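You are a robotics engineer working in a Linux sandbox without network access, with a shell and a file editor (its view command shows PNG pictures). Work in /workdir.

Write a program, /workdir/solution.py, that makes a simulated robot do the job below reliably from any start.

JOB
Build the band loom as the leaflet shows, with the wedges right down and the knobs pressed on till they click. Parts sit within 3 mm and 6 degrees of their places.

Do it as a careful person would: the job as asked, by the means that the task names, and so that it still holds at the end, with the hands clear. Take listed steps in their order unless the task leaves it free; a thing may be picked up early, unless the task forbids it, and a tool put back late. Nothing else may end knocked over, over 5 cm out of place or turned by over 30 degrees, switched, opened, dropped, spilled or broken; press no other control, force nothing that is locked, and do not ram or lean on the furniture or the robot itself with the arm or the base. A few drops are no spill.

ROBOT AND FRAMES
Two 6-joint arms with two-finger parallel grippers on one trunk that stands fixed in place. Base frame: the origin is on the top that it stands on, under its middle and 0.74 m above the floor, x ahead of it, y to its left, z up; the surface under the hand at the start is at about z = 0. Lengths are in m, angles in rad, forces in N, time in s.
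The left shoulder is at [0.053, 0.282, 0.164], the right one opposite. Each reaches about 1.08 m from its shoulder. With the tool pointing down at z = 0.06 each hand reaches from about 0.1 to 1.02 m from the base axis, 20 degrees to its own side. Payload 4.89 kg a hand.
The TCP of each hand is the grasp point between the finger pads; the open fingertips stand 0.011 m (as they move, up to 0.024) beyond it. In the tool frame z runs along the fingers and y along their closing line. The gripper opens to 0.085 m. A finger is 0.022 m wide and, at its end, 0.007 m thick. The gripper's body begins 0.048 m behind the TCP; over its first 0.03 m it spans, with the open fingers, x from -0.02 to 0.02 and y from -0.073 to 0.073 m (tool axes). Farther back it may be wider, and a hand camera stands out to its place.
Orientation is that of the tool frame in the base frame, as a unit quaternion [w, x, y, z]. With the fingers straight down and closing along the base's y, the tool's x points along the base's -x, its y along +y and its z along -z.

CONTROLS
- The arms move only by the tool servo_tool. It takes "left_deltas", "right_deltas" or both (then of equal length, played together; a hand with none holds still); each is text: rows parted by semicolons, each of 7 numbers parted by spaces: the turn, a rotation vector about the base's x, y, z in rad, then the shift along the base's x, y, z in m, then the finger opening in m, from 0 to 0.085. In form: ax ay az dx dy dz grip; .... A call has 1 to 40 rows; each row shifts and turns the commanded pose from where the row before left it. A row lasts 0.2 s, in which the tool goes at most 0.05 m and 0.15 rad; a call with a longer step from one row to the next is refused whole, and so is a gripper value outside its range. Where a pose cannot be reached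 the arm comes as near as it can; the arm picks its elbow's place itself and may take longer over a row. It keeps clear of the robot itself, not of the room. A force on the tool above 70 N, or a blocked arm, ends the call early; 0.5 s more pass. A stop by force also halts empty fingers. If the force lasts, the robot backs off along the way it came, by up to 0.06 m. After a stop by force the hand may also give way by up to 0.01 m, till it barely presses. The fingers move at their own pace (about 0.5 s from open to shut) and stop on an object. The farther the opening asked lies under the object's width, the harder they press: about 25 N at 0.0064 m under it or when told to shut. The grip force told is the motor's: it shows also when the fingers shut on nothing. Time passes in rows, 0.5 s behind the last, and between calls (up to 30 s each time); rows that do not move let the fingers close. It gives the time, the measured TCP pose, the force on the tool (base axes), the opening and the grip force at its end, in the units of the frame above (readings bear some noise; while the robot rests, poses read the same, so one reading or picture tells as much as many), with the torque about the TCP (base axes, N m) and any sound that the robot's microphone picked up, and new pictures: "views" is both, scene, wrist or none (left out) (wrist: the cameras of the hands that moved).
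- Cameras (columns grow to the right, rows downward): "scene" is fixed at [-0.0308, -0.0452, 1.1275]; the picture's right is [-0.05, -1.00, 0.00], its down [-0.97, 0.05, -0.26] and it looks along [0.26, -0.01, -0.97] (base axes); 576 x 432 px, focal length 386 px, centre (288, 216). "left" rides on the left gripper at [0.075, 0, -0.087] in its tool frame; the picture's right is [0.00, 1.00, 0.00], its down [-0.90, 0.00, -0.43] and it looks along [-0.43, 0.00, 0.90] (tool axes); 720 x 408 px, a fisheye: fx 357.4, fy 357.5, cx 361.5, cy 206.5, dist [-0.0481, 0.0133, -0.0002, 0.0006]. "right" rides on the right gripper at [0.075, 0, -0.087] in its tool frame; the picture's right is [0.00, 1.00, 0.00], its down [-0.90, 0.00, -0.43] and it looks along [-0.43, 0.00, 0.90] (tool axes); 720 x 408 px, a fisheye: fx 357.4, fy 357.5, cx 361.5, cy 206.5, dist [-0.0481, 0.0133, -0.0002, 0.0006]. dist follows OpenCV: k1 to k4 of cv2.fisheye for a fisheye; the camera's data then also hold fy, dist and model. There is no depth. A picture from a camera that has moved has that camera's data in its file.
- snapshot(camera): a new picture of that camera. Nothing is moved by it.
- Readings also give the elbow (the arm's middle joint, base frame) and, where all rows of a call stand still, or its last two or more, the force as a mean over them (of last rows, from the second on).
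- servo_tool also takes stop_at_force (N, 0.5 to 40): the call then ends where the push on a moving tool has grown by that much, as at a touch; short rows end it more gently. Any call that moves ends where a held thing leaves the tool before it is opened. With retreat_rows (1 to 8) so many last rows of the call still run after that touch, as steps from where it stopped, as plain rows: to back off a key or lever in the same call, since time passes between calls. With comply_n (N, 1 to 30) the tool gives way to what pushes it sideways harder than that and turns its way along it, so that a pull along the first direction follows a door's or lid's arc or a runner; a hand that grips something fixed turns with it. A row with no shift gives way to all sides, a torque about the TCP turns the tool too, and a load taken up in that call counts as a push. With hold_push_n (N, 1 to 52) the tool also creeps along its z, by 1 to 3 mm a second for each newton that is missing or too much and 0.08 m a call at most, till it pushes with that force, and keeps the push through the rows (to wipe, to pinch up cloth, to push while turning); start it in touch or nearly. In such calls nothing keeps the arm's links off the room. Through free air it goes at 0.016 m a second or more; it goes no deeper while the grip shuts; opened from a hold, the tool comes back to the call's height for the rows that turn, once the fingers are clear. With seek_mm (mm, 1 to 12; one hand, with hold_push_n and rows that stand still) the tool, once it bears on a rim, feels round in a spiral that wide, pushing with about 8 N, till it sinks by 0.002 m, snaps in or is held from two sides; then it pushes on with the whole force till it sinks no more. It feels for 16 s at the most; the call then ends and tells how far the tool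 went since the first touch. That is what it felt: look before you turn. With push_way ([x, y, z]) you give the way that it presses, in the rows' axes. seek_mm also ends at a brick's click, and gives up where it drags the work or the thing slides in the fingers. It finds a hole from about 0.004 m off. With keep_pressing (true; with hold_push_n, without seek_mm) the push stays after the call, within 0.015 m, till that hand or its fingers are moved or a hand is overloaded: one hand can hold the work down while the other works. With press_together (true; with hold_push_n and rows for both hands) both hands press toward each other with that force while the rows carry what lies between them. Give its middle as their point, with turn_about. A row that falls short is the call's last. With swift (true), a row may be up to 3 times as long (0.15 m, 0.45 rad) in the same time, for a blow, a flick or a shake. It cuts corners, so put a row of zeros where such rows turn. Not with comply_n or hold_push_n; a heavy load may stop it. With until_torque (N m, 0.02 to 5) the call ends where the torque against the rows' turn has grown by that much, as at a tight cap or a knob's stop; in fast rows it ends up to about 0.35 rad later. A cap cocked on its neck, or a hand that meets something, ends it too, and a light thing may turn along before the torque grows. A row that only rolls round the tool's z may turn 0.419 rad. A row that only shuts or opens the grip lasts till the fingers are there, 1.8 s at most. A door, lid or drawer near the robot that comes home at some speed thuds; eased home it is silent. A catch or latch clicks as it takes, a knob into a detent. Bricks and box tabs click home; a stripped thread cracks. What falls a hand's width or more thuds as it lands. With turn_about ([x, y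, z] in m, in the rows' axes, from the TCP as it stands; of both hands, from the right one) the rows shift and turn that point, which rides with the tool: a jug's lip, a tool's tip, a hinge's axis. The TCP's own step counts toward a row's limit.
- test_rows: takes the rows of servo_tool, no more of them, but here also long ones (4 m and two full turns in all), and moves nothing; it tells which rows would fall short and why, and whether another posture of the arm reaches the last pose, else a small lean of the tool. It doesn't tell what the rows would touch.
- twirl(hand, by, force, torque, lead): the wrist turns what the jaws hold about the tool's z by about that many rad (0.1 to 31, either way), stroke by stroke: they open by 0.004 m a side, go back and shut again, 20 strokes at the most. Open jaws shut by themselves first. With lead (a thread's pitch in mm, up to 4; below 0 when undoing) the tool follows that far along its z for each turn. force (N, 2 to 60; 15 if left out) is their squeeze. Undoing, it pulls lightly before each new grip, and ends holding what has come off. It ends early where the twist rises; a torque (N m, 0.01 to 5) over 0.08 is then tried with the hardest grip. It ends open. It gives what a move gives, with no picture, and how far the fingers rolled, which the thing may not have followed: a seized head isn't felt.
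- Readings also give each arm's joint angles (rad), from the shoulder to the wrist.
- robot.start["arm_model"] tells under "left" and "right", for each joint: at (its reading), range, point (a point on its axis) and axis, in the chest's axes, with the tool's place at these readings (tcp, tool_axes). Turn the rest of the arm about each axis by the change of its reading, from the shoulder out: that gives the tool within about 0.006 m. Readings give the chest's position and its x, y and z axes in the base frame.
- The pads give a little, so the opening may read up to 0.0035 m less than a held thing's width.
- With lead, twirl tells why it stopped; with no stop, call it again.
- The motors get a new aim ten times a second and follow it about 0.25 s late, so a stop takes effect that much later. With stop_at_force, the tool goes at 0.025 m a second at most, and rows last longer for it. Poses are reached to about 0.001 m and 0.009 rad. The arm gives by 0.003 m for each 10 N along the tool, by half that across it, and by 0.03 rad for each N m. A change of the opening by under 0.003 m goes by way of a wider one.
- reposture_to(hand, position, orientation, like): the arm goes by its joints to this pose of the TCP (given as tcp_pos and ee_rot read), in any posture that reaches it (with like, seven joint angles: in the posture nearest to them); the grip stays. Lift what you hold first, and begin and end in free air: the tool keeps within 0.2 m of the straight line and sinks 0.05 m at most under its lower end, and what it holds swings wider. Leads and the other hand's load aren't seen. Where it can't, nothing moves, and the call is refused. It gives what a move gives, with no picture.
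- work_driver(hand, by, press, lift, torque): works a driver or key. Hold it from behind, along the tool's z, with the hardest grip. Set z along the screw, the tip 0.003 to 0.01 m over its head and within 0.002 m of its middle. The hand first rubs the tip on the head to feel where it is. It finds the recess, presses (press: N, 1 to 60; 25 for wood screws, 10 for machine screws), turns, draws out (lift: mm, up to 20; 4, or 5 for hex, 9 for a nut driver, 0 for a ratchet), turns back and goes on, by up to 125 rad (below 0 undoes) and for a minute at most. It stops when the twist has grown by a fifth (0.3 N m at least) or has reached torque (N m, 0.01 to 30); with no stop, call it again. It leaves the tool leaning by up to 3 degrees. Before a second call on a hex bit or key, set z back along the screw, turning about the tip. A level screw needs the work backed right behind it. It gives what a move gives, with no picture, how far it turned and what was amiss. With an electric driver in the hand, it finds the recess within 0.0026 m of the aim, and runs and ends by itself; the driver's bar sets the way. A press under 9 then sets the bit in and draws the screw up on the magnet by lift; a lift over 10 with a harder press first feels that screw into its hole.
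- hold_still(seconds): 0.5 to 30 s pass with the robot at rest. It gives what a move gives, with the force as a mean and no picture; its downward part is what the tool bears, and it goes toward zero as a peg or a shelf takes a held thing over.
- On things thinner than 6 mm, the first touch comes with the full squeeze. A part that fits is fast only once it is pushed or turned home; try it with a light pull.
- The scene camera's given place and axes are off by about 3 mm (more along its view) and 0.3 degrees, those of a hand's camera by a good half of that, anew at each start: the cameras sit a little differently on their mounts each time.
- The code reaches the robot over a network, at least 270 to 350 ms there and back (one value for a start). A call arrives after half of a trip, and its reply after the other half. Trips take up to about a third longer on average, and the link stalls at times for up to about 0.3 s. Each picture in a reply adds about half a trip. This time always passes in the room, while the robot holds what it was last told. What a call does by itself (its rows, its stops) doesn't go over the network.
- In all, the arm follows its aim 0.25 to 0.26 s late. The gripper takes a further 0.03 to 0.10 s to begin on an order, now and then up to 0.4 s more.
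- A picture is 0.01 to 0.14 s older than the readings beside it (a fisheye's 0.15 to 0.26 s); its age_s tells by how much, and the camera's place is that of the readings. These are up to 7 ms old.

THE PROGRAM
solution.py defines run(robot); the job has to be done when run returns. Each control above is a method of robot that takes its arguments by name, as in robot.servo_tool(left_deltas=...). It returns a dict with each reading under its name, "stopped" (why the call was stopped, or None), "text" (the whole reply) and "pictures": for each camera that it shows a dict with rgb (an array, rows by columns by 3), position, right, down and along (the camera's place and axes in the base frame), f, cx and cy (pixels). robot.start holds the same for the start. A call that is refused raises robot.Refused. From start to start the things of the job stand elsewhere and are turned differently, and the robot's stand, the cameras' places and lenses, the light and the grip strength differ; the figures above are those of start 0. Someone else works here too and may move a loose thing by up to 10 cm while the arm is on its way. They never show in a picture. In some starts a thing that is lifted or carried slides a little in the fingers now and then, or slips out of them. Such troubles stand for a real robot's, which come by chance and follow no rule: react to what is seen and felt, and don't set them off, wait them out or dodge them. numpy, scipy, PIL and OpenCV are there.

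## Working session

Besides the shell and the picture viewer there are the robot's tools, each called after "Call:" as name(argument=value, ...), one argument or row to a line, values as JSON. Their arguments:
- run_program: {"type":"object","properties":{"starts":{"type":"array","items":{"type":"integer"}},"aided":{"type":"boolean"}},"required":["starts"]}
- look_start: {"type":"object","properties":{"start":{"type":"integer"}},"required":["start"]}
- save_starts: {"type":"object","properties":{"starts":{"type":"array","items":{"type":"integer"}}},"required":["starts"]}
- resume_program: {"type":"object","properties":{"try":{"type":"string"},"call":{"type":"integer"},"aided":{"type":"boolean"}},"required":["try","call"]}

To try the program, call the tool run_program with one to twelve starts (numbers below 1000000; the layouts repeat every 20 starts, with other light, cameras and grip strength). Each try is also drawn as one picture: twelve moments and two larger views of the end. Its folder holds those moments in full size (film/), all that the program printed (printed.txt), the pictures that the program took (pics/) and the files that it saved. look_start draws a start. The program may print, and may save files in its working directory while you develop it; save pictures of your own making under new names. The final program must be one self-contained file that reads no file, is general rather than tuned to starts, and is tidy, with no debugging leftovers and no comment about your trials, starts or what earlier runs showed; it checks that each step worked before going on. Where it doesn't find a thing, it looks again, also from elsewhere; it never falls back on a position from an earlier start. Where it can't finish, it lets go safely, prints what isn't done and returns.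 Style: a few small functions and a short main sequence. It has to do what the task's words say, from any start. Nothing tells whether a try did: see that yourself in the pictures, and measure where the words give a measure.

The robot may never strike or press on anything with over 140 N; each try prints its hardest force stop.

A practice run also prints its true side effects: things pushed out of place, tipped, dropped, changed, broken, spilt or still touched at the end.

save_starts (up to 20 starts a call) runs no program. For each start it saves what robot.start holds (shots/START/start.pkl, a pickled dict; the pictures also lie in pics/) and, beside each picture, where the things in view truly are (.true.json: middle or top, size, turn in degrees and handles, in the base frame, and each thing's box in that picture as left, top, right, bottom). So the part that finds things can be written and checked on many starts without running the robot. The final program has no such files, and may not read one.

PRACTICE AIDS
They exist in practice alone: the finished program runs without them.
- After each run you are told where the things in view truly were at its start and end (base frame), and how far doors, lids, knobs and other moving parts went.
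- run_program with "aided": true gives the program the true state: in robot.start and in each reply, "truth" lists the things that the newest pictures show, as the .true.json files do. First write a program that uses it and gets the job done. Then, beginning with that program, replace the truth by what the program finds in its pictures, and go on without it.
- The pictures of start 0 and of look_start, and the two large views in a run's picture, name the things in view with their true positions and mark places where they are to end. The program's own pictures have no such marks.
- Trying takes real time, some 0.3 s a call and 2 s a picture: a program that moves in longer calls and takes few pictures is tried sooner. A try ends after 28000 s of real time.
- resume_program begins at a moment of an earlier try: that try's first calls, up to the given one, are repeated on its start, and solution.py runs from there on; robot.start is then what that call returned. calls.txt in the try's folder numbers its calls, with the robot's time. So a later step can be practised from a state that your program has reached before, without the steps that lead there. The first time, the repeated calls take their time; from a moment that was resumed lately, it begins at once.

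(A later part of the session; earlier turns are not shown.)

```bash
cd /workdir; ls; md5sum solution.py loom.py dev/final_v1.py; wc -l src/*.py
```

```text
__pycache__
a.png
b.png
b0.png
b1.png
b2.png
dev
layouts.py
log.txt
loom.py
m0.png
m1.png
o1.txt
o2.txt
pics
runs
shots
solution.py
src
start0
2b483ff752f8c24dba0da831c9243602  solution.py
2b483ff752f8c24dba0da831c9243602  loom.py
2b483ff752f8c24dba0da831c9243602  dev/final_v1.py
  116 src/a_geometry.py
  148 src/b_shapes.py
   97 src/c_view.py
  116 src/d_fit.py
  147 src/e_search.py
  194 src/f_reach.py
  201 src/g_plan.py
  104 src/h_arm.py
  240 src/i_bench.py
  445 src/j_job.py
 1808 total
```

```bash
cd /workdir; cat src/j_job.py
```

```text
# ---------------------------------------------------------------- handling a part

WIGGLES = [(0, 1.4 * DEG), (2.2 * MM, 2.1 * DEG), (-2.2 * MM, 2.1 * DEG)]  # shift and swing
MEETINGS = {hand: pose(0.33, 0, 0.17, roll=45 * DEG * side) for hand, side in HANDS.items()}  # to pass a part on


def attend(bench, thing):
    """Makes the thing the one in work. The hands don't go for what has not been seen."""
    bench.focus = thing
    if not thing.seen:
        raise Trouble(f'the {NAMES[thing.shape]} is not to be seen')


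def approach(bench, thing, way, freedom=None):
    """Brings the arm before its grasp of the thing, looks whether that is there, and aims anew."""
    arm, grasp = bench.arm, bench.arm.grasp
    arm.opening = grasp.opening
    bench.travel(pose(*-HOVER * way) @ thing.pose @ grasp.tool)
    if not bench.refit(thing, [arm.view()], freedom=freedom):
        raise Trouble(f'the {NAMES[thing.shape]} is not where it was')
    arm.follow([pose(*-0.8 * HOVER * way) @ thing.pose @ grasp.tool])


def take(bench, thing, way, freedom=None):
    """Goes to the thing along the way and grips it with the arm's grasp."""
    arm, name = bench.arm, NAMES[thing.shape]
    bench.failures.append(thing.pose @ arm.grasp.tool)  # till it has worked
    approach(bench, thing, way, freedom)
    if arm.push(0.8 * HOVER * way, 5 * MM) > 4.5 * MM:
        raise Trouble(f'the fingers met something on their way to the {name}')
    arm.grip(0)
    if abs(arm.width - arm.grasp.width + 1 * MM) > 4 * MM:
        raise Trouble(f'the grip missed the {name}')
    bench.failures.pop()
    arm.hold(thing)


def pick(bench, thing, plan):
    """Takes the thing from above as planned."""
    attend(bench, thing)
    if not np.isfinite(plan.cost):
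        raise Trouble(f'there is no way to move the {NAMES[thing.shape]}')
    thing.pose = thing.pose @ plan.source_turn
    bench.use(plan.hand).grasp = plan.grasp
    take(bench, thing, -way_out(thing.pose @ plan.grasp.tool))
    if thing in bench.loose():
        draw_out(bench)


def draw_out(bench):
    """Draws the held part back out of a place that it is partly in, or from under what hangs over it."""
    arm, thing, base = bench.arm, bench.arm.held, bench.base.pose
    for place in bench.free_places():
        back = (place.entry - inv(base) @ thing.pose)[:3, 3]
        if place.shape is thing.shape and 0 < -back @ place.way < 0.05 and norm(np.cross(back, place.way)) < 6 * MM:
            return arm.follow([pose(*base[:3, :3] @ place.way * (back @ place.way)) @ arm.tool], 0.005)
    points, terrain = apply(thing.pose, thing.shape.edges[:, :3]), Terrain(0, bench.solids(thing))
    points[:, 2] = points[:, 2].max()
    shifts = lattice((-0.04, -0.04, 0), (0.04, 0.04, 0), 5 * MM)
    covered = terrain.lifts(points + shifts[:, None])[:, :2] > 8 * MM
    if terrain.lifts(points)[0] > 8 * MM:
        arm.push(shifts[np.argmin(covered.sum(1) + norm(shifts, axis=1))], 3 * MM)


def short_of(arm, home, way, force, overshoot=3 * MM):
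    """Pushes the held part along the way till it meets the force; gives the distance by which it is short of home."""
    depth = (home - arm.held.pose)[:3, 3] @ way + overshoot
    return arm.push(way * depth, 2 * MM, force) - overshoot


def sinks_home(arm, home, wiggles):
    """Lowers the held part, with the wiggles while it stops short, and allows for a slide in the fingers."""
    short = short_of(arm, home, -UP, 5)
    for shift, swing in wiggles:
        if short > 5.5 * MM:
            arm.wiggle(shift, swing)
            short = short_of(arm, home, -UP, 9)
    return short < 11 * MM


def set_down(bench, T, wiggles=()):
    """Carries the held thing to T, lowers it till it touches and lets go."""
    arm, thing = bench.arm, bench.arm.held
    bench.travel(raised(T @ inv(arm.offset), 28 * MM))
    if not sinks_home(arm, T, wiggles):
        raise Trouble(f'the {NAMES[thing.shape]} met something on its way down')
    arm.release()
    thing.pose = T


def spot_for(bench, thing, choices, first):
    """A free spot outside the building's room, from where the thing can go on to its place."""
    shape, terrain = thing.shape, bench.terrain(thing)
    reserved = [(BASE, T) for T in drag_path(bench.base.pose, [bench.site])[0]] + [(SITE, bench.site)]
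    onward = [costs_into(place, bench.site[None], terrain)[0] for place in bench.free_places() if place.shape is shape]
    return free_spot(shape, choices, first, np.min(onward, 0), thing.pose[:3, 3], bench.terrain(thing, also=reserved))


def lay_down(bench):
    """Sets what the hand holds down on a free spot."""
    arm, thing = bench.arm, bench.arm.held
    spot = spot_for(bench, thing, [arm.grasp], [[0 if hand == arm.hand else np.inf] for hand in HANDS])
    plan = plan_move(thing.shape, spot, [spot], bench.terrain(thing), [arm.grasp], [arm.hand])
    set_down(bench, spot @ plan.target_turn)


def stand_up(bench, thing, plan, meeting):
    """Picks a toppled part up by an end, passes it to the other hand, and sets it down the right way."""
    pick(bench, thing, plan)
    giver, taker = bench.arm, bench.arms[OTHER[plan.hand]]
    bench.travel(meeting @ plan.target_turn @ inv(giver.offset))
    choices = GRASPS[WEDGE][-4:] if thing.shape is WEDGE else GRASPS[thing.shape][:2]
    second = plan_move(thing.shape, thing.pose, [thing.pose], bench.terrain(thing), choices, [taker.hand])
    bench.arm, taker.grasp, thing.pose = taker, second.grasp, thing.pose @ second.source_turn
    try:
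        take(bench, thing, -thing.pose[:3, 2], ([1, 1, 3], [2, 2, 1]))
    finally:
        leaving = giver if taker.held else taker
        bench.arm = leaving
        leaving.release(-1.6 * leaving.tool[:3, 2])
        bench.use(OTHER[leaving.hand])
    taker.source = None
    lay_down(bench)


def nudge(bench, thing):
    """Presses on the thing with shut fingers and slides it to where they have room to grip it."""
    shape, terrain = thing.shape, bench.terrain(thing)
    slide = best_slide(shape, thing.pose, terrain)
    tops = apply(thing.pose, shape.core[shape.colour][:12])
    tops[:, 2] = heights_of([(shape, thing.pose)])[tuple(cells_of(tops).T)]
    plan, top = min(((plan_move(BASE, pose(*top), [slide @ pose(*top)], terrain, PRESSES), top) for top in tops),
                    key=lambda option: option[0].cost + 30 * norm(option[1] - tops.mean(0)))
    if not np.isfinite(plan.cost):
        raise Trouble(f'there is no way to move the {NAMES[shape]}')
    arm = bench.use(plan.hand)
    arm.grasp = plan.grasp._replace(tool=inv(thing.pose) @ pose(*top) @ plan.grasp.tool)
    approach(bench, thing, -UP)
    if arm.push(-(0.8 * HOVER + 8 * MM) * UP, 2 * MM, 3) > 16 * MM:
        raise Trouble(f'the fingers met something on their way to the {NAMES[shape]}')
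    arm.send(arm.twists([slide @ arm.aim], 4 * MM), hold_push_n=3, push_way=[0, 0, -1])
    arm.release()
    thing.pose, thing.seen = slide @ thing.pose, False
    bench.look_again(thing, thing.pose)


def put_aside(bench, thing):
    """Moves the thing to a free spot where it can be taken well."""
    attend(bench, thing)
    shape, terrain, thing.moves = thing.shape, bench.terrain(thing), thing.moves + 1
    if thing.moves > 8:
        raise Trouble(f'no good spot was found for the {NAMES[shape]}')
    for choices, limit in (GRASPS[shape], 8), (GRASPS[shape] + SPARES[shape], np.inf):
        first = costs_at(shape, choices, thing.pose[None], terrain)[0]
        if first.min() < limit:
            spot = spot_for(bench, thing, choices, first)
            plan = plan_move(shape, thing.pose, [spot], terrain, choices)
            pick(bench, thing, plan)
            return set_down(bench, spot @ plan.target_turn)
    plans = [plan_move(shape, thing.pose, [MEETINGS[hand]], terrain, TOPPLED[shape], [hand])
             for hand in HANDS if shape in TOPPLED]
    for plan in sorted(plans, key=lambda plan: plan.cost):
        if np.isfinite(plan.cost):
            return stand_up(bench, thing, plan, MEETINGS[plan.hand])
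    nudge(bench, thing)


def in_the_way(bench, shape, places):
    """The loose parts that stand where the shape would at one of the places."""
    return [thing for thing in bench.loose() if overlaps(thing.shape, thing.pose, shape, np.array(places)).any()]


def drag(bench, path):
    """Drags the base along as much of the path as one grasp allows."""
    base, terrain = bench.base, bench.terrain(bench.base)
    plan = plan_move(BASE, base.pose, path, terrain)
    if not np.isfinite(plan.cost) and len(path) > 2:
        return drag(bench, path[:-1])
    pick(bench, base, plan)
    bench.arm.follow(list(path @ plan.grasp.tool), 0.008)
    bench.arm.release()
    base.pose = path[-1]
    if not bench.refit(base, [bench.arm.view()]):
        raise Trouble('the base did not follow the hand')


def make_room(bench):
    """Drags the base to where the loom can be built, if it isn't there, and clears its way first."""
    base, loose = bench.base, bench.all(SIDE) + bench.all(KNOB)
    bench.site = choose_site(base.pose, [(thing.shape, thing.pose) for thing in loose], bench.solids(),
                             bench.terrain(base, *loose))
    for _ in range(3):
        shift, angle = deviation(BASE, base.pose, bench.site)
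        if norm(shift) > 8 * MM or angle > 4 * DEG:
            path = drag_path(base.pose, [bench.site])[0]
            for thing in in_the_way(bench, BASE, path):
                put_aside(bench, thing)
            drag(bench, path)
    bench.has_room = True


# ---------------------------------------------------------------- putting a part in its place

PROBES = np.array([(0, 0), (0, 0), (1, 0), (-1, 0), (0, 1), (0, -1), (2, 0), (-2, 0), (0, 2), (0, -2)]) * MM


def look_in_hand(bench, view):
    """Measures how the held thing sits between the fingers."""
    arm, thing = bench.arm, bench.arm.held
    freedom = freedom_of([0.5, 2, 0.5], [1.5, 0.4, 2.5], arm.tool, thing.pose[:3, 3] - arm.tool[:3, 3])
    found = fit(thing.shape, thing.pose, [view], bench.solids(thing), freedom)
    if found.quality > FAIR_FIT:
        thing.pose, arm.offset = found.pose, inv(arm.tool) @ found.pose


def loom_frame(bench, place, view):
    """Where the base is according to the parts that carry the place, as the view shows them."""
    if not bench.refit(bench.base, [view]):
        raise Trouble('the loom is not where it was')
    if place.shape in (SIDE, WEDGE):
        return bench.base.pose
    y, notches = place.home[1, 3], []
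    for side in sorted(bench.all(SIDE), key=lambda side: side.place.home[0, 3]):
        found = fit(SIDE, side.pose, [view], bench.solids(side), freedom_of([0, 0, 0.2], [0.6, 0.4, 0], side.pose))
        notches.append(apply(found.pose if found.quality > GOOD_FIT else side.pose, np.array([[y, 0, 0]]))[0])
    a, b = notches
    return pose(*(a + b)[:2] / 2, 0, np.arctan2(*(b - a)[1::-1])) @ pose(y=-y)


def stand_on_table(bench):
    """Lowers the held side till its foot lies flat on the table, and sees how it sits in the hand. Gives the view."""
    arm, side = bench.arm, bench.arm.held
    if arm.push(-14 * MM * UP, 2 * MM) < 1.5 * MM:
        raise Trouble('the side did not meet the table')
    view, T = arm.view(), pose(*side.pose[:2, 3], 0, heading(side.pose))
    starts = [T @ pose(x * MM) for x in sorted(range(-40, 41, 4), key=abs)]
    found = best_fit(SIDE, starts, [view], bench.solids(side), freedom_of([0, 0, 0.3], [2, 0.4, 0], T), SURE_FIT)
    side.pose = found.pose if found.quality > FAIR_FIT else T
    arm.offset = arm.first_offset = inv(arm.tool) @ side.pose
    return view


def catches(bench, place, way):
    """Starts the held part on its tenons or stub. A miss meets no force, for the loom is light, but shifts it."""
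    before = bench.base.pose @ place.home
    bench.arm.push(way * place.lead, 2 * MM)
    seen = bench.refit(bench.base, [bench.arm.view()])
    return seen and (bench.base.pose @ place.home - before)[:3, 3] @ way < place.lead / 3.5


def slides_home(bench, place, way):
    """Slides the held part on to its tenons or stub, harder if it sticks at the very end."""
    if not catches(bench, place, way):
        return False
    short = short_of(bench.arm, bench.base.pose @ place.home, way, 5, place.overshoot)
    if 1 * MM < short < 9 * MM:
        short = short_of(bench.arm, bench.base.pose @ place.home, way, 8, place.overshoot)
    return short < 2 * MM


def goes_in(bench, frame, place, turn, probe):
    """Sets the held part in from the place's entry, off its middle by the probe; tells whether it went home."""
    arm, way = bench.arm, frame[:3, :3] @ place.way
    entry = pose(*probe[0] * frame[:3, 1] + probe[1] * np.cross(way, frame[:3, 1])) @ frame @ place.entry @ turn
    arm.bring(entry)
    if slides_home(bench, place, way) if place.lead else sinks_home(arm, frame @ place.home, WIGGLES):
        return True
    arm.bring(entry)
    return False


def insert(bench, place, turn):
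    """Sets the held part in; if it doesn't go at once, looks anew and feels round."""
    arm = bench.arm
    for tries, probe in enumerate(PROBES if place.lead else PROBES[:3]):
        view = stand_on_table(bench) if place.shape is SIDE else arm.view()
        arm.offset, arm.held.pose = arm.first_offset, arm.tool @ arm.first_offset
        if place.shape is KNOB or tries % 2 and not place.lead:
            look_in_hand(bench, view)
        if goes_in(bench, loom_frame(bench, place, view), place, turn, probe):
            return
    raise Trouble(f'the {NAMES[place.shape]} does not go in')


def sits(bench, thing, place, views):
    """Whether the views show the thing in the place, not stuck on its way; one view alone tells less exactly."""
    alone = len(views) == 1
    thing.place, thing.pose = None, bench.base.pose @ place.home
    freedom = [0.7 if alone else 2] * 3, (2, 2, 1 if alone else 2)
    seen = bench.refit(thing, views, freedom=freedom, starts=bench.base.pose @ place.stages)
    return seen and bench.seat(thing, place, alone * 1)


def choose_move(bench, places):
    """The best loose part for one of the places, that place, the plan, and what must be moved first."""
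    shape, base, options = places[0].shape, bench.base.pose, []
    for thing, place in itertools.product([thing for thing in bench.loose() if thing.shape is shape], places):
        targets = [base @ place.hover, base @ place.home]
        blockers = [other for other in in_the_way(bench, shape, targets) if other is not thing and shape is SIDE]
        plan = plan_move(shape, thing.pose, targets, bench.terrain(thing, *blockers))
        cost = (min(plan.cost, 50) + 10 * len(blockers) + 10 * norm((thing.pose - targets[0])[:3, 3])
                + (plan.hand != bench.arm.hand) + 200 * (not thing.seen) - 100 * (thing is bench.focus))
        options.append((cost, thing, place, plan, blockers))
    _, thing, place, plan, blockers = min(options, key=lambda option: option[0])
    if shape is SIDE:
        blockers += [other for other in in_the_way(bench, SITE, [base]) if other.shape is KNOB and other.moves < 2]
    return thing, place, plan, blockers + [thing] * int(plan.cost > 12 + 10 * thing.moves)


def mount(bench, places):
    """Puts a loose part in one of the places, or first moves one from where it hinders or is hard to take."""
    bench.site = bench.base.pose
    thing, place, plan, to_move = choose_move(bench, places)
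    if to_move:
        return put_aside(bench, to_move[0])
    pick(bench, thing, plan)
    thing.clicked = False
    bench.travel(bench.base.pose @ place.hover @ plan.target_turn @ inv(bench.arm.offset))
    insert(bench, place, plan.target_turn)
    bench.arm.release()
    view = bench.arm.view()
    if not (bench.refit(bench.base, [view]) and sits(bench, thing, place, [view])):
        raise Trouble(f'the {NAMES[thing.shape]} does not sit in its place')


def click_knob(bench, knob):
    """Pinches the knob against the side till it clicks."""
    bench.focus, pinches = knob, PINCHES[np.sign(knob.place.home[1, 3])]
    costs = grasp_costs(pinches, TURNS[BASE], bench.base.pose[None], bench.terrain(knob, *bench.all(BEAM)))
    costs = costs[0, :, :, 0] + [[hand != bench.arm.hand] for hand in HANDS]
    if not np.isfinite(costs.min()):
        raise Trouble('there is no way to pinch the knob')
    h, g = np.unravel_index(costs.argmin(), costs.shape)
    arm = bench.use(list(HANDS)[h])
    arm.grasp, arm.opening = pinches[g], pinches[g].opening
    bench.travel(raised(bench.base.pose @ arm.grasp.tool, HOVER))
    if arm.push(-HOVER * UP, 5 * MM) > 4.5 * MM:
        raise Trouble('the fingers met something on their way to the knob')
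    heard = any('snap' in reply['text'] for reply in (arm.grip(0), arm.send(STILL * 3)))
    knob.clicked = heard or abs(arm.width - arm.grasp.width) < 1 * MM
    arm.release()
    bench.refit(bench.base, [arm.view()])
    if not knob.clicked:
        knob.place = None
        raise Trouble('the knob did not click')


# ---------------------------------------------------------------- the job

MAX_TROUBLES = 16


def inspect(bench):
    """Looks at the loom from three sides; a part that doesn't sit counts as loose again."""
    views = bench.look_around(bench.base.pose[:3, 3], 0.3, 3)
    if not (views and bench.refit(bench.base, views)):
        raise Trouble('the loom is not where it was')
    for thing in bench.mounted():
        if not sits(bench, thing, thing.place, views):
            bench.focus = thing
            raise Trouble(f'the {NAMES[thing.shape]} does not sit in its place')


def centre(bench, thing):
    """Slides a mounted part along the loom to the middle of its play, if there is room; a knob takes its beam along."""
    plan = plan_move(thing.shape, thing.pose, [thing.pose], bench.terrain(thing), HANDLES[thing.shape])
    if np.isfinite(plan.cost):
        pick(bench, thing, plan)
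        bench.arm.follow([pose(*-thing.shift * bench.base.pose[:3, 0]) @ bench.arm.tool])
        bench.arm.release()


def true_up(bench):
    """Inspects the loom and centres the parts that have play, till all sit right."""
    for limit in (1.4 * MM, 2 * MM, 2.8 * MM):
        inspect(bench)
        askew = [thing for thing in bench.mounted() if thing.shape in HANDLES and abs(thing.shift) > limit]
        if not askew:
            return
        for thing in askew:
            centre(bench, thing)
    raise Trouble('a part does not stay in the middle of its place')


def free_hand(bench):
    """Puts what the hand holds back where it came from or, if that failed before, on a free spot."""
    arm = bench.arm
    if arm.held in bench.loose():
        draw_out(bench)
        source, arm.source, arm.offset = arm.source, None, arm.first_offset
        lay_down(bench) if source is None else set_down(bench, source, WIGGLES)
    elif arm.grasp:
        arm.release()


def take_stock(bench):
    """Finds out where things are after a trouble."""
    free_hand(bench)
    thing = bench.focus
    thing.seen = bool(thing.place)
    bench.look_again(thing, thing.pose)
    if not thing.seen and thing.guess is not None:
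        bench.look_again(thing, thing.guess)
    if not (thing.seen and bench.base.seen):
        bench.locate(Volume(sum(bench.survey(0.03).values(), [])), [bench.base] + bench.loose())
    for thing, place in itertools.product(bench.loose(), bench.free_places()):
        if thing.seen and thing.shape is place.shape:
            bench.seat(thing, place)
    bench.has_room = bool(bench.mounted())


def build(bench):
    """Does what is left of the leaflet's steps, in their order."""
    if not bench.has_room:
        make_room(bench)
    while True:
        for knob in bench.all(KNOB):
            if knob.place and not knob.clicked:
                click_knob(bench, knob)
        free = bench.free_places()
        if not free:
            return true_up(bench)
        mount(bench, [place for place in free if place.shape is free[0].shape])


def attempt(bench, *steps):
    """Takes the steps; tells whether all of them worked."""
    try:
        for step in steps:
            step(bench)
    except (Trouble, bench.robot.Refused) as trouble:
        print(f'Trouble: {trouble}.')
        return False
    return True


def run(robot):
    bench = Bench(robot)
    done = any(attempt(bench, take_stock if bench.explored else Bench.explore, build) for _ in range(MAX_TROUBLES))
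    if not attempt(bench, free_hand):
        attempt(bench, lambda bench: bench.arm.release())
    attempt(bench, Bench.park)
    missing = [f'{NAMES[place.shape]} not in place' for place in bench.free_places()]
    missing += ['knob not clicked' for knob in bench.all(KNOB) if knob.place and not knob.clicked]
    print('The loom is built.' if done else f'Not done: {", ".join(missing) or "the last check"}.')
```

```bash
cd /workdir; cat src/g_plan.py src/c_view.py
```

```text
# ---------------------------------------------------------------- how the parts are held and where they belong

Grasp = namedtuple('Grasp', 'tool width opening')
Plan = namedtuple('Plan', 'cost hand grasp source_turn target_turn')


def grasps(tips, width, opening, leans=(0, 20, -20), yaw=0, roll=0):
    """Grasps in a part's frame, with the fingertips at tips (mm; one or more values for each axis),
    leaning (degrees) about their closing line."""
    frames = [pose(*np.multiply(tip, MM), yaw * DEG, 0, roll * DEG) @ pose(pitch=lean * DEG)
              for tip in itertools.product(*map(np.atleast_1d, tips)) for lean in leans]
    return [Grasp(frame @ flip @ DOWN @ pose(z=-finger_tip(width * MM)), width * MM, opening * MM)
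            for frame in frames for flip in HALF_TURNS]


GRASPS = {
    BASE: grasps(((-88, 88), (-34, 34), 16), 30, 46, [0]),
    SIDE: grasps((0, 0, 40), 14, 36),
    WEDGE: grasps((0, 0, 61), 8, 28, [0]) + grasps((0, 0, 66), 8, 28, (20, -20, 45, -45)),
    BEAM: grasps((0, 0, -7), 22, 36, [0]) + grasps((0, 0, -5), 22, 36, (20, -20)),
    KNOB: grasps((3, 0, -5), 39, 51, [0]) + grasps((-1.3, 0, -7.8), 39, 51, [-45]) + grasps((5, 0, 0), 39, 53, [-90]),
    HEDDLE: grasps((0, 0, 67), 12, 32),
    SHUTTLE: grasps((0, 0, 14), 11, 22, (0, 20, -20, 40, -40))}
SPARES = {  # to fetch a part from where there is no room for those
    SIDE: grasps(((-32, 32, -75, 75), 0, 48), 14, 24, (0, 25, -25)),
    WEDGE: grasps((-3, 0, (14, 40, 66)), 8, 18, (90, 65, 115)),
    BEAM: grasps(((-45, 0, 45), 0, -3), 22, 31, (0, 30, -30)) + grasps(((-78, 78), 0, -6), 12, 22, [0]),
    KNOB: grasps((0, 0, 0), 39, 46, (-20, -65)),
    HEDDLE: grasps(((-35, 0, 35), 0, 72), 12, 22, (0, 30, -30)),
    SHUTTLE: grasps(((-45, 45), 0, 14), 11, 20, (0, 30, -30))}
TOPPLED = {  # near an end, to pass it to the other hand
    SIDE: grasps(((-45, 45, -75, 75), 2, 33), 66, 80, roll=90),
    WEDGE: grasps((0, -2.5, (32, 41)), 18, 28, [90], 90) + grasps((0, 1, 36), 18, 28, (70, 110), 90),
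    HEDDLE: grasps(((-77, 77), 3, 15), 30, 42, roll=90),
    SHUTTLE: grasps(((-45, 45, -73, 73), 3, 13.3), 26, 38, roll=90)}
PRESSES = [grasp._replace(tool=pose(yaw=yaw * DEG) @ grasp.tool) for yaw in range(0, 360, 40)  # with shut fingers
           for grasp in grasps((0, 0, 0), 0, 0, [0])[:1] + grasps((-9.5, 0, 5.5), 0, 0, [30])]
HANDLES = {KNOB: grasps((12, 0, -3), 39, 49, [0]) + grasps((6, 0, -7), 39, 49, (-25, -45)),  # to slide a part by
           HEDDLE: GRASPS[HEDDLE], SHUTTLE: GRASPS[SHUTTLE]}
PINCHES = {y: grasps((84.5, y * 67.5, 44), 30, 58, [0], 90) for y in (-1, 1)}  # of a knob against its side
TURNS = {BASE: HALF_TURNS[:1], BEAM: HALF_TURNS[:1],  # the turns that leave a shape the same
         KNOB: np.array([flip @ pose(roll=roll * DEG) for flip in HALF_TURNS for roll in range(0, 360, 20)])}


def turns_of(shape):
    return TURNS.get(shape, HALF_TURNS)


class Place:
    """Where a part belongs in the base's frame (mm, degrees), how far out and up from there it begins to go
    in (entry) and is looked at before (hover), and after what lead a part that slides on has caught.
    The stages are its home and the poses in which it may get stuck on its way there."""

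    def __init__(self, shape, x, y, z, yaw, entry, hover, lead=0):
        self.shape, self.home, self.lead = shape, pose(x * MM, y * MM, z * MM, yaw * DEG), lead * MM
        self.entry, self.hover = (pose(np.sign(x) * out * MM, 0, up * MM) @ self.home for out, up in (entry, hover))
        self.way = unit(self.home[:3, 3] - self.entry[:3, 3])
        self.overshoot = (1 if shape is KNOB else 3) * MM
        depth = norm(self.home - self.entry) - 5 * MM
        self.stages = np.array([pose(*-share * depth * self.way) @ self.home @ pose(pitch=tilt * depth / 0.145)
                                for share, tilt in ((0, 0), (0.5, 0), (1, 0), (0.5, 1), (0.5, -1))])


STEPS = [[Place(SIDE, x, 0, 0, 90, (41.5, 1), (56, 8), 14) for x in (-72.6, 72.6)],
         [Place(WEDGE, x, y, 10, 90, (0, 25), (6, 34)) for x in (-84, 84) for y in (-34, 34)],
         [Place(BEAM, 0, y, 52, 0, (0, 26), (0, 35)) for y in (-92, 92)],
         [Place(KNOB, 92.7, y, 52, 0, (20, 0), (30, 0), 9) for y in (-92, 92)],
         [Place(HEDDLE, 0, 0, 40, 0, (0, 31), (0, 39))],
         [Place(SHUTTLE, 0, -62, 47.6, 0, (0, 24), (0, 32))]]
SITE = Shape(block(-144, 144, -114, 114, 0, 66))  # the room that the building takes


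@lru_cache
def loom_with(places):
    """The shape of the base with parts in those places."""
    parts = [(BASE, pose())] + [(place.shape, place.home) for place in places]
    firm = BASE, SIDE, WEDGE
    return joined([part for part in parts if part[0] in firm], [part for part in parts if part[0] not in firm])


def grasp_costs(choices, turns, places, terrain):
    """The strain by place, hand, grasp and turn."""
    turned = (places[:, None] @ turns).reshape(-1, 4, 4)
    costs = [[strain(hand, turned @ grasp.tool, grasp.opening, terrain) for grasp in choices] for hand in HANDS]
    return np.reshape(costs, (2, len(choices), len(places), len(turns))).transpose(2, 0, 1, 3)


def costs_at(shape, choices, places, terrain):
    """The strain by place, hand and grasp, with the shape turned as suits best."""
    return grasp_costs(choices, turns_of(shape), places, terrain).min(-1)


@lru_cache
def meets_loom(place):
    """By grasp and turn, whether the hand at the place would meet the parts of the steps before."""
    base, earlier = pose(0.3), itertools.takewhile(lambda step: place not in step, STEPS)
    terrain = Terrain(0, [(BASE, base)] + [(other.shape, base @ other.home) for step in earlier for other in step])
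    homes = base @ place.home @ turns_of(place.shape)
    return np.array([terrain.lifts(apply(homes @ grasp.tool, hand_hull(grasp.opening)))[:, 0] > -2 * MM
                     for grasp in GRASPS[place.shape]])


def costs_into(place, bases, terrain):
    """The strain of setting a part in the place, by the base's pose, hand and grasp."""
    choices = GRASPS[place.shape], turns_of(place.shape)
    costs = np.maximum(*(grasp_costs(*choices, bases @ T, terrain) for T in (place.hover, place.home)))
    return np.where(meets_loom(place), np.inf, costs).min(-1)


def plan_move(shape, source, targets, terrain, choices=None, hands=HANDS):
    """The best of the hands and grasps to take the shape from the source through the targets."""
    turns, choices = turns_of(shape), choices or GRASPS[shape]
    costs = grasp_costs(choices, turns, np.array([source, *targets]), terrain)
    plans = []
    for (h, hand), (g, grasp) in itertools.product(enumerate(HANDS), enumerate(choices)):
        first, last = (links_of(hand, T @ turns @ grasp.tool)[1] for T in (source, targets[-1]))
        total = costs[0, h, g][:, None] + costs[1:, h, g].max(0) + 0.5 * np.abs(first[:, None] - last)
        a, b = np.unravel_index(total.argmin(), total.shape)
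        plans.append(Plan(total[a, b], hand, grasp, turns[a], turns[b]))
    return min((plan for plan in plans if plan.hand in hands), key=lambda plan: plan.cost)


def overlaps(shape, T, other, places, margin=8 * MM):
    """For each of the other's places, whether the shape at T stands within the margin of it."""
    points = apply(inv(places) @ T, shape.outline)
    points[..., 2] = other.middle[2]
    return inside(points, np.array([[other.low, other.high]]), margin).any(-1)


def free_spot(shape, choices, first, onward, near, terrain):
    """A spot on the table near a point that suits the costs (by hand and grasp) of the first pick, made
    with one of the choices, and of the onward move."""
    numbers = RANDOM.uniform([0.1, -0.8, 0, -np.pi, 0, 0], [0.52, 0.6, 0, np.pi, 0, 0], (15000, 6))
    numbers[:, [2, 4, 5]] = RANDOM.choice(STANDS[shape], len(numbers))
    spots = poses(numbers)
    crowded = terrain.lifts(apply(spots, shape.outline) * [1, 1, 0]) > 0
    costs = 8 * norm(spots[:, :2, 3] - near[:2], axis=1) + crowded @ [100, 100, 5, 2]
    some = np.union1d(*(np.argsort(costs + RANDOM.uniform(0, luck, len(costs)))[:250] for luck in (3, 60)))
    down, up = (costs_at(shape, these, spots[some], terrain) for these in (choices, GRASPS[shape]))
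    costs = (costs[some] + (first + down).min((1, 2)) + np.minimum((up + onward).min((1, 2)), 20)
             + np.minimum(up, 10).mean((1, 2)))
    if costs.min() > 100:
        raise Trouble(f'there is no way to move the {NAMES[shape]}')
    return spots[some[costs.argmin()]]


def best_slide(shape, T, terrain):
    """The shift along the table, with nothing in its way, after which the shape is easiest to grip."""
    shifts = lattice((-0.06, -0.06, 0), (0.06, 0.06, 0), 0.02)
    shifts = shifts[norm(shifts, axis=1) > 0.03]
    ways = apply(T, shape.outline) + np.linspace(0.2 * shifts, shifts, 5, axis=1)[:, :, None]
    slides = poses(np.c_[shifts, 0 * shifts])
    costs = costs_at(shape, GRASPS[shape] + SPARES[shape] + TOPPLED.get(shape, []), slides @ T, terrain).min((1, 2))
    blocked = (terrain.lifts(ways) > 0).mean(1) @ [200, 4, 2, 1]
    return slides[np.argmin(np.minimum(costs, 20) + blocked + 20 * norm(shifts, axis=1))]


def drag_path(start, sites, count=8):
    """The base's poses on the straight way to each of the sites."""
    ends = np.array([[*T[:3, 3], heading(start) + wrapped(heading(T) - heading(start)), 0, 0] for T in [start, *sites]])
    return poses(np.linspace(ends[0], ends[1:], count, axis=1))


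def room_costs(base, sites, loose, terrain):
    """For each site, what it costs to drag the base there and to clear the way and the room."""
    swept, shifts = drag_path(base, sites)[:, 1:], np.abs(sites - base)[:, :2]
    dragged = shifts.max((1, 2)) > 1e-6
    costs = 1.5 * dragged + 15 * norm(shifts[..., 3], axis=1) + 1.7 * norm(shifts[..., 0], axis=1)
    costs += (terrain.lifts(apply(sites, SITE.outline[::2]) * [1, 1, 0]) > 0) @ [100, 20, 2, 1]
    costs += 100 * (terrain.lifts(apply(swept, BASE.outline[::3]) * [1, 1, 0])[..., 1] > 0).any(1)
    for shape, T in loose:
        in_way = overlaps(shape, T, BASE, swept).any(1) & dragged
        costs += np.maximum(in_way * (4 if shape is SIDE else 2), overlaps(shape, T, SITE, sites))
    return costs


def work_costs(sites, sources, terrain):
    """For each site, the strain of all the steps there."""
    costs = [grasp_costs(pinches, TURNS[BASE], sites, terrain).min((1, 2, 3)) for pinches in PINCHES.values()]
    for step in STEPS:
        shape = step[0].shape
        first = costs_at(shape, GRASPS[shape], np.array([T for kind, T in sources if kind is shape]), terrain).min(0)
        first = np.minimum(first, 8) + 8 * np.isinf(first).all(1, keepdims=True)  # with a new grip, or hand
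        costs += [(costs_into(place, sites, terrain) + (shape is not KNOB) * first).min((1, 2)) for place in step]
    return 0.5 * np.minimum(costs, 100).sum(0)


def choose_site(base, loose, sources, terrain):
    """Where the base is best built on: near where it is, with room and reach for every step and few of
    the loose things in the way. The terrain holds neither them nor the base."""
    def score(numbers):
        return -room_costs(base, poses(numbers), loose, terrain) - work_costs(poses(numbers), sources, terrain)

    spread = np.array([0.06, 0.09, 0, 0.9, 0, 0])
    numbers = np.tile([*base[:3, 3], heading(base), 0, 0], (4000, 1))
    numbers[1:] += RANDOM.normal(size=(3999, 6)) * spread
    costs = np.concatenate([room_costs(base, poses(some), loose, terrain) for some in np.split(numbers, 8)])
    numbers = numbers[np.union1d(np.argsort(costs + RANDOM.uniform(0, 20, len(costs)))[:160], 0)]
    return pose(*climb(score, numbers[np.argsort(-score(numbers))[:4]], spread / 6, rounds=3, tries=10)[0])


# ---------------------------------------------------------------- pictures

# Hue, its spread (degrees) and the least strength of WOOD, BROWN, RED, BLUE, TEAL and PALE.
HUES = [(-60, 17, 0.09), (-38, 12, 0.08), (-8, 17, 0.3), (142, 20, 0.13), (182, 18, 0.3), (-80, 17, 0.05)]


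def sample(image, pixels):
    """The image at any array of (column, row) places; zero outside it."""
    flat = pixels.reshape(-1, 2).astype(np.float32)
    padded = np.pad(flat, ((0, -len(flat) % 1000 + 1000), (0, 0))).reshape(-1, 1000, 2)
    values = cv2.remap(image, padded, None, cv2.INTER_LINEAR)
    return values.reshape(padded.size // 2, -1)[:len(flat)].reshape(pixels.shape[:-1] + image.shape[2:])


def ramp(value, middle, half_width=None):
    return np.clip(0.5 + (value - middle) / (2 * half_width if half_width else middle), 0, 1)


def camera_pose(picture):
    T = np.eye(4)
    T[:3] = np.column_stack([picture[key] for key in ('right', 'down', 'along', 'position')])
    return T


class View:
    """A hand camera's picture, with where the camera and the fingers were."""

    def __init__(self, picture, hand, tool, opening, correction):
        self.picture, self.hand, self.tool, self.opening = picture, hand, tool, opening
        self.fingers = np.array([slabs_of(box + np.array([[-1], [1]]) * MM) for box in hand_boxes(opening)])
        self.camera = camera_pose(picture) @ correction
        self.image = cv2.GaussianBlur(np.log(picture['rgb'].astype(np.float32) + 25), (0, 0), 0.6)

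    def project(self, points):
        lens = self.picture
        camera = self.camera.astype(points.dtype)
        x, y, z = np.moveaxis((points - camera[:3, 3]) @ camera[:3, :3], -1, 0)
        radius = np.hypot(x, y) + 1e-9
        angle = np.arctan2(radius, z)
        scale = angle * np.polyval(np.r_[lens['dist'][::-1], 1].astype(points.dtype), angle ** 2) / radius
        return np.stack([lens['cx'] + lens['f'] * x * scale, lens['cy'] + lens['fy'] * y * scale], -1)

    def frames(self, pixels, border=3):
        """Whether the pixels lie in the picture and in the lens's circle."""
        size = np.array(self.image.shape[1::-1])
        within = ((pixels > border) & (pixels < size - 1 - border)).all(-1)
        return within & (norm(pixels - size / 2, axis=-1) < size[0] / 2 - border)

    def sees(self, points, things):
        """Whether the points are in view and hidden neither by the fingers nor by the things."""
        clear = self.frames(self.project(points))
        near = [(T, shape.slabs) for shape, T in things if norm(T[:2, 3] - points[0, :2]) < 0.3]
        for T, slabs in [(self.tool, self.fingers)] + near:
            local = apply(inv(T), np.vstack([points[clear], self.camera[:3, 3]])) @ OCTAGON
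            clear[clear] = ~crossed(local[:-1], local[-1], slabs)
        return clear

    @cached_property
    def open_pixels(self):
        """255 where the picture shows something other than the fingers, feet and shoulders."""
        grid = np.dstack(np.meshgrid(*map(np.arange, self.image.shape[1::-1])))
        mask = np.uint8(255 * self.frames(grid))
        for box in hand_boxes(self.opening):
            outline = self.project(apply(self.tool, lattice(box[0] - 2 * MM, box[1] + 2 * MM, 10 * MM)))
            cv2.fillConvexPoly(mask, cv2.convexHull(outline.astype(np.int32)), 0)
        for hand, tool in (self.hand, self.tool), (OTHER[self.hand], parked(OTHER[self.hand])):
            for point in links_of(hand, tool[None])[0][0, :6]:
                outline = self.project(point + 0.075 * unit(lattice([-1] * 3, [1] * 3, 1)))
                if (point - self.camera[:3, 3]) @ self.camera[:3, 2] > 0.075:
                    cv2.fillConvexPoly(mask, cv2.convexHull(outline.astype(np.int32)), 0)
        return mask

    def shows(self, pixels):
        return sample(self.open_pixels, pixels) > 252

    @cached_property
    def colours(self):
        """How much (0 to 255) each pixel looks like each colour, with the table's grey as the white balance."""
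        light = np.log(cv2.GaussianBlur(self.picture['rgb'].astype(np.float32), (0, 0), 0.8) + 10)
        tone = light - light[..., 1:2] * np.float32([1, 0, 1])
        pixels = self.project(lattice((0.12, -0.6, 0), (0.46, 0.6, 0), 5 * MM))
        table = sample(tone, pixels[self.shows(pixels)])
        table = np.vstack([table, np.zeros(3, np.float32)])
        grey = table[np.argsort(table[:, 0] - table[:, 2])[len(table) // 5]]  # wood is warmer than the table
        for tolerance in (0.1, 0.05):
            grey = np.median(np.vstack([grey, table[norm((table - grey)[:, ::2], axis=1) < tolerance]]), 0)
        red, bright, blue = np.moveaxis(tone - grey, -1, 0)
        hue, strength = np.arctan2(blue, red) / DEG, np.hypot(red, blue)
        layers = [np.exp(-(((hue - middle + 180) % 360 - 180) / spread) ** 4) * ramp(strength, least)
                  for middle, spread, least in HUES]
        neutral = 1 - ramp(strength, 0.08)
        layers[WOOD] = np.maximum(layers[WOOD], 0.7 * layers[BROWN])  # as it looks in the shade
        layers[PALE] = np.maximum(layers[PALE] * ramp(bright, 0, 0.2), neutral * ramp(bright, 0.2, 0.08))
        layers.append(neutral * ramp(bright, -1, 0.1) * ramp(-bright, -0.25, 0.05))
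        return [np.uint8(255 * layer) for layer in layers]
```

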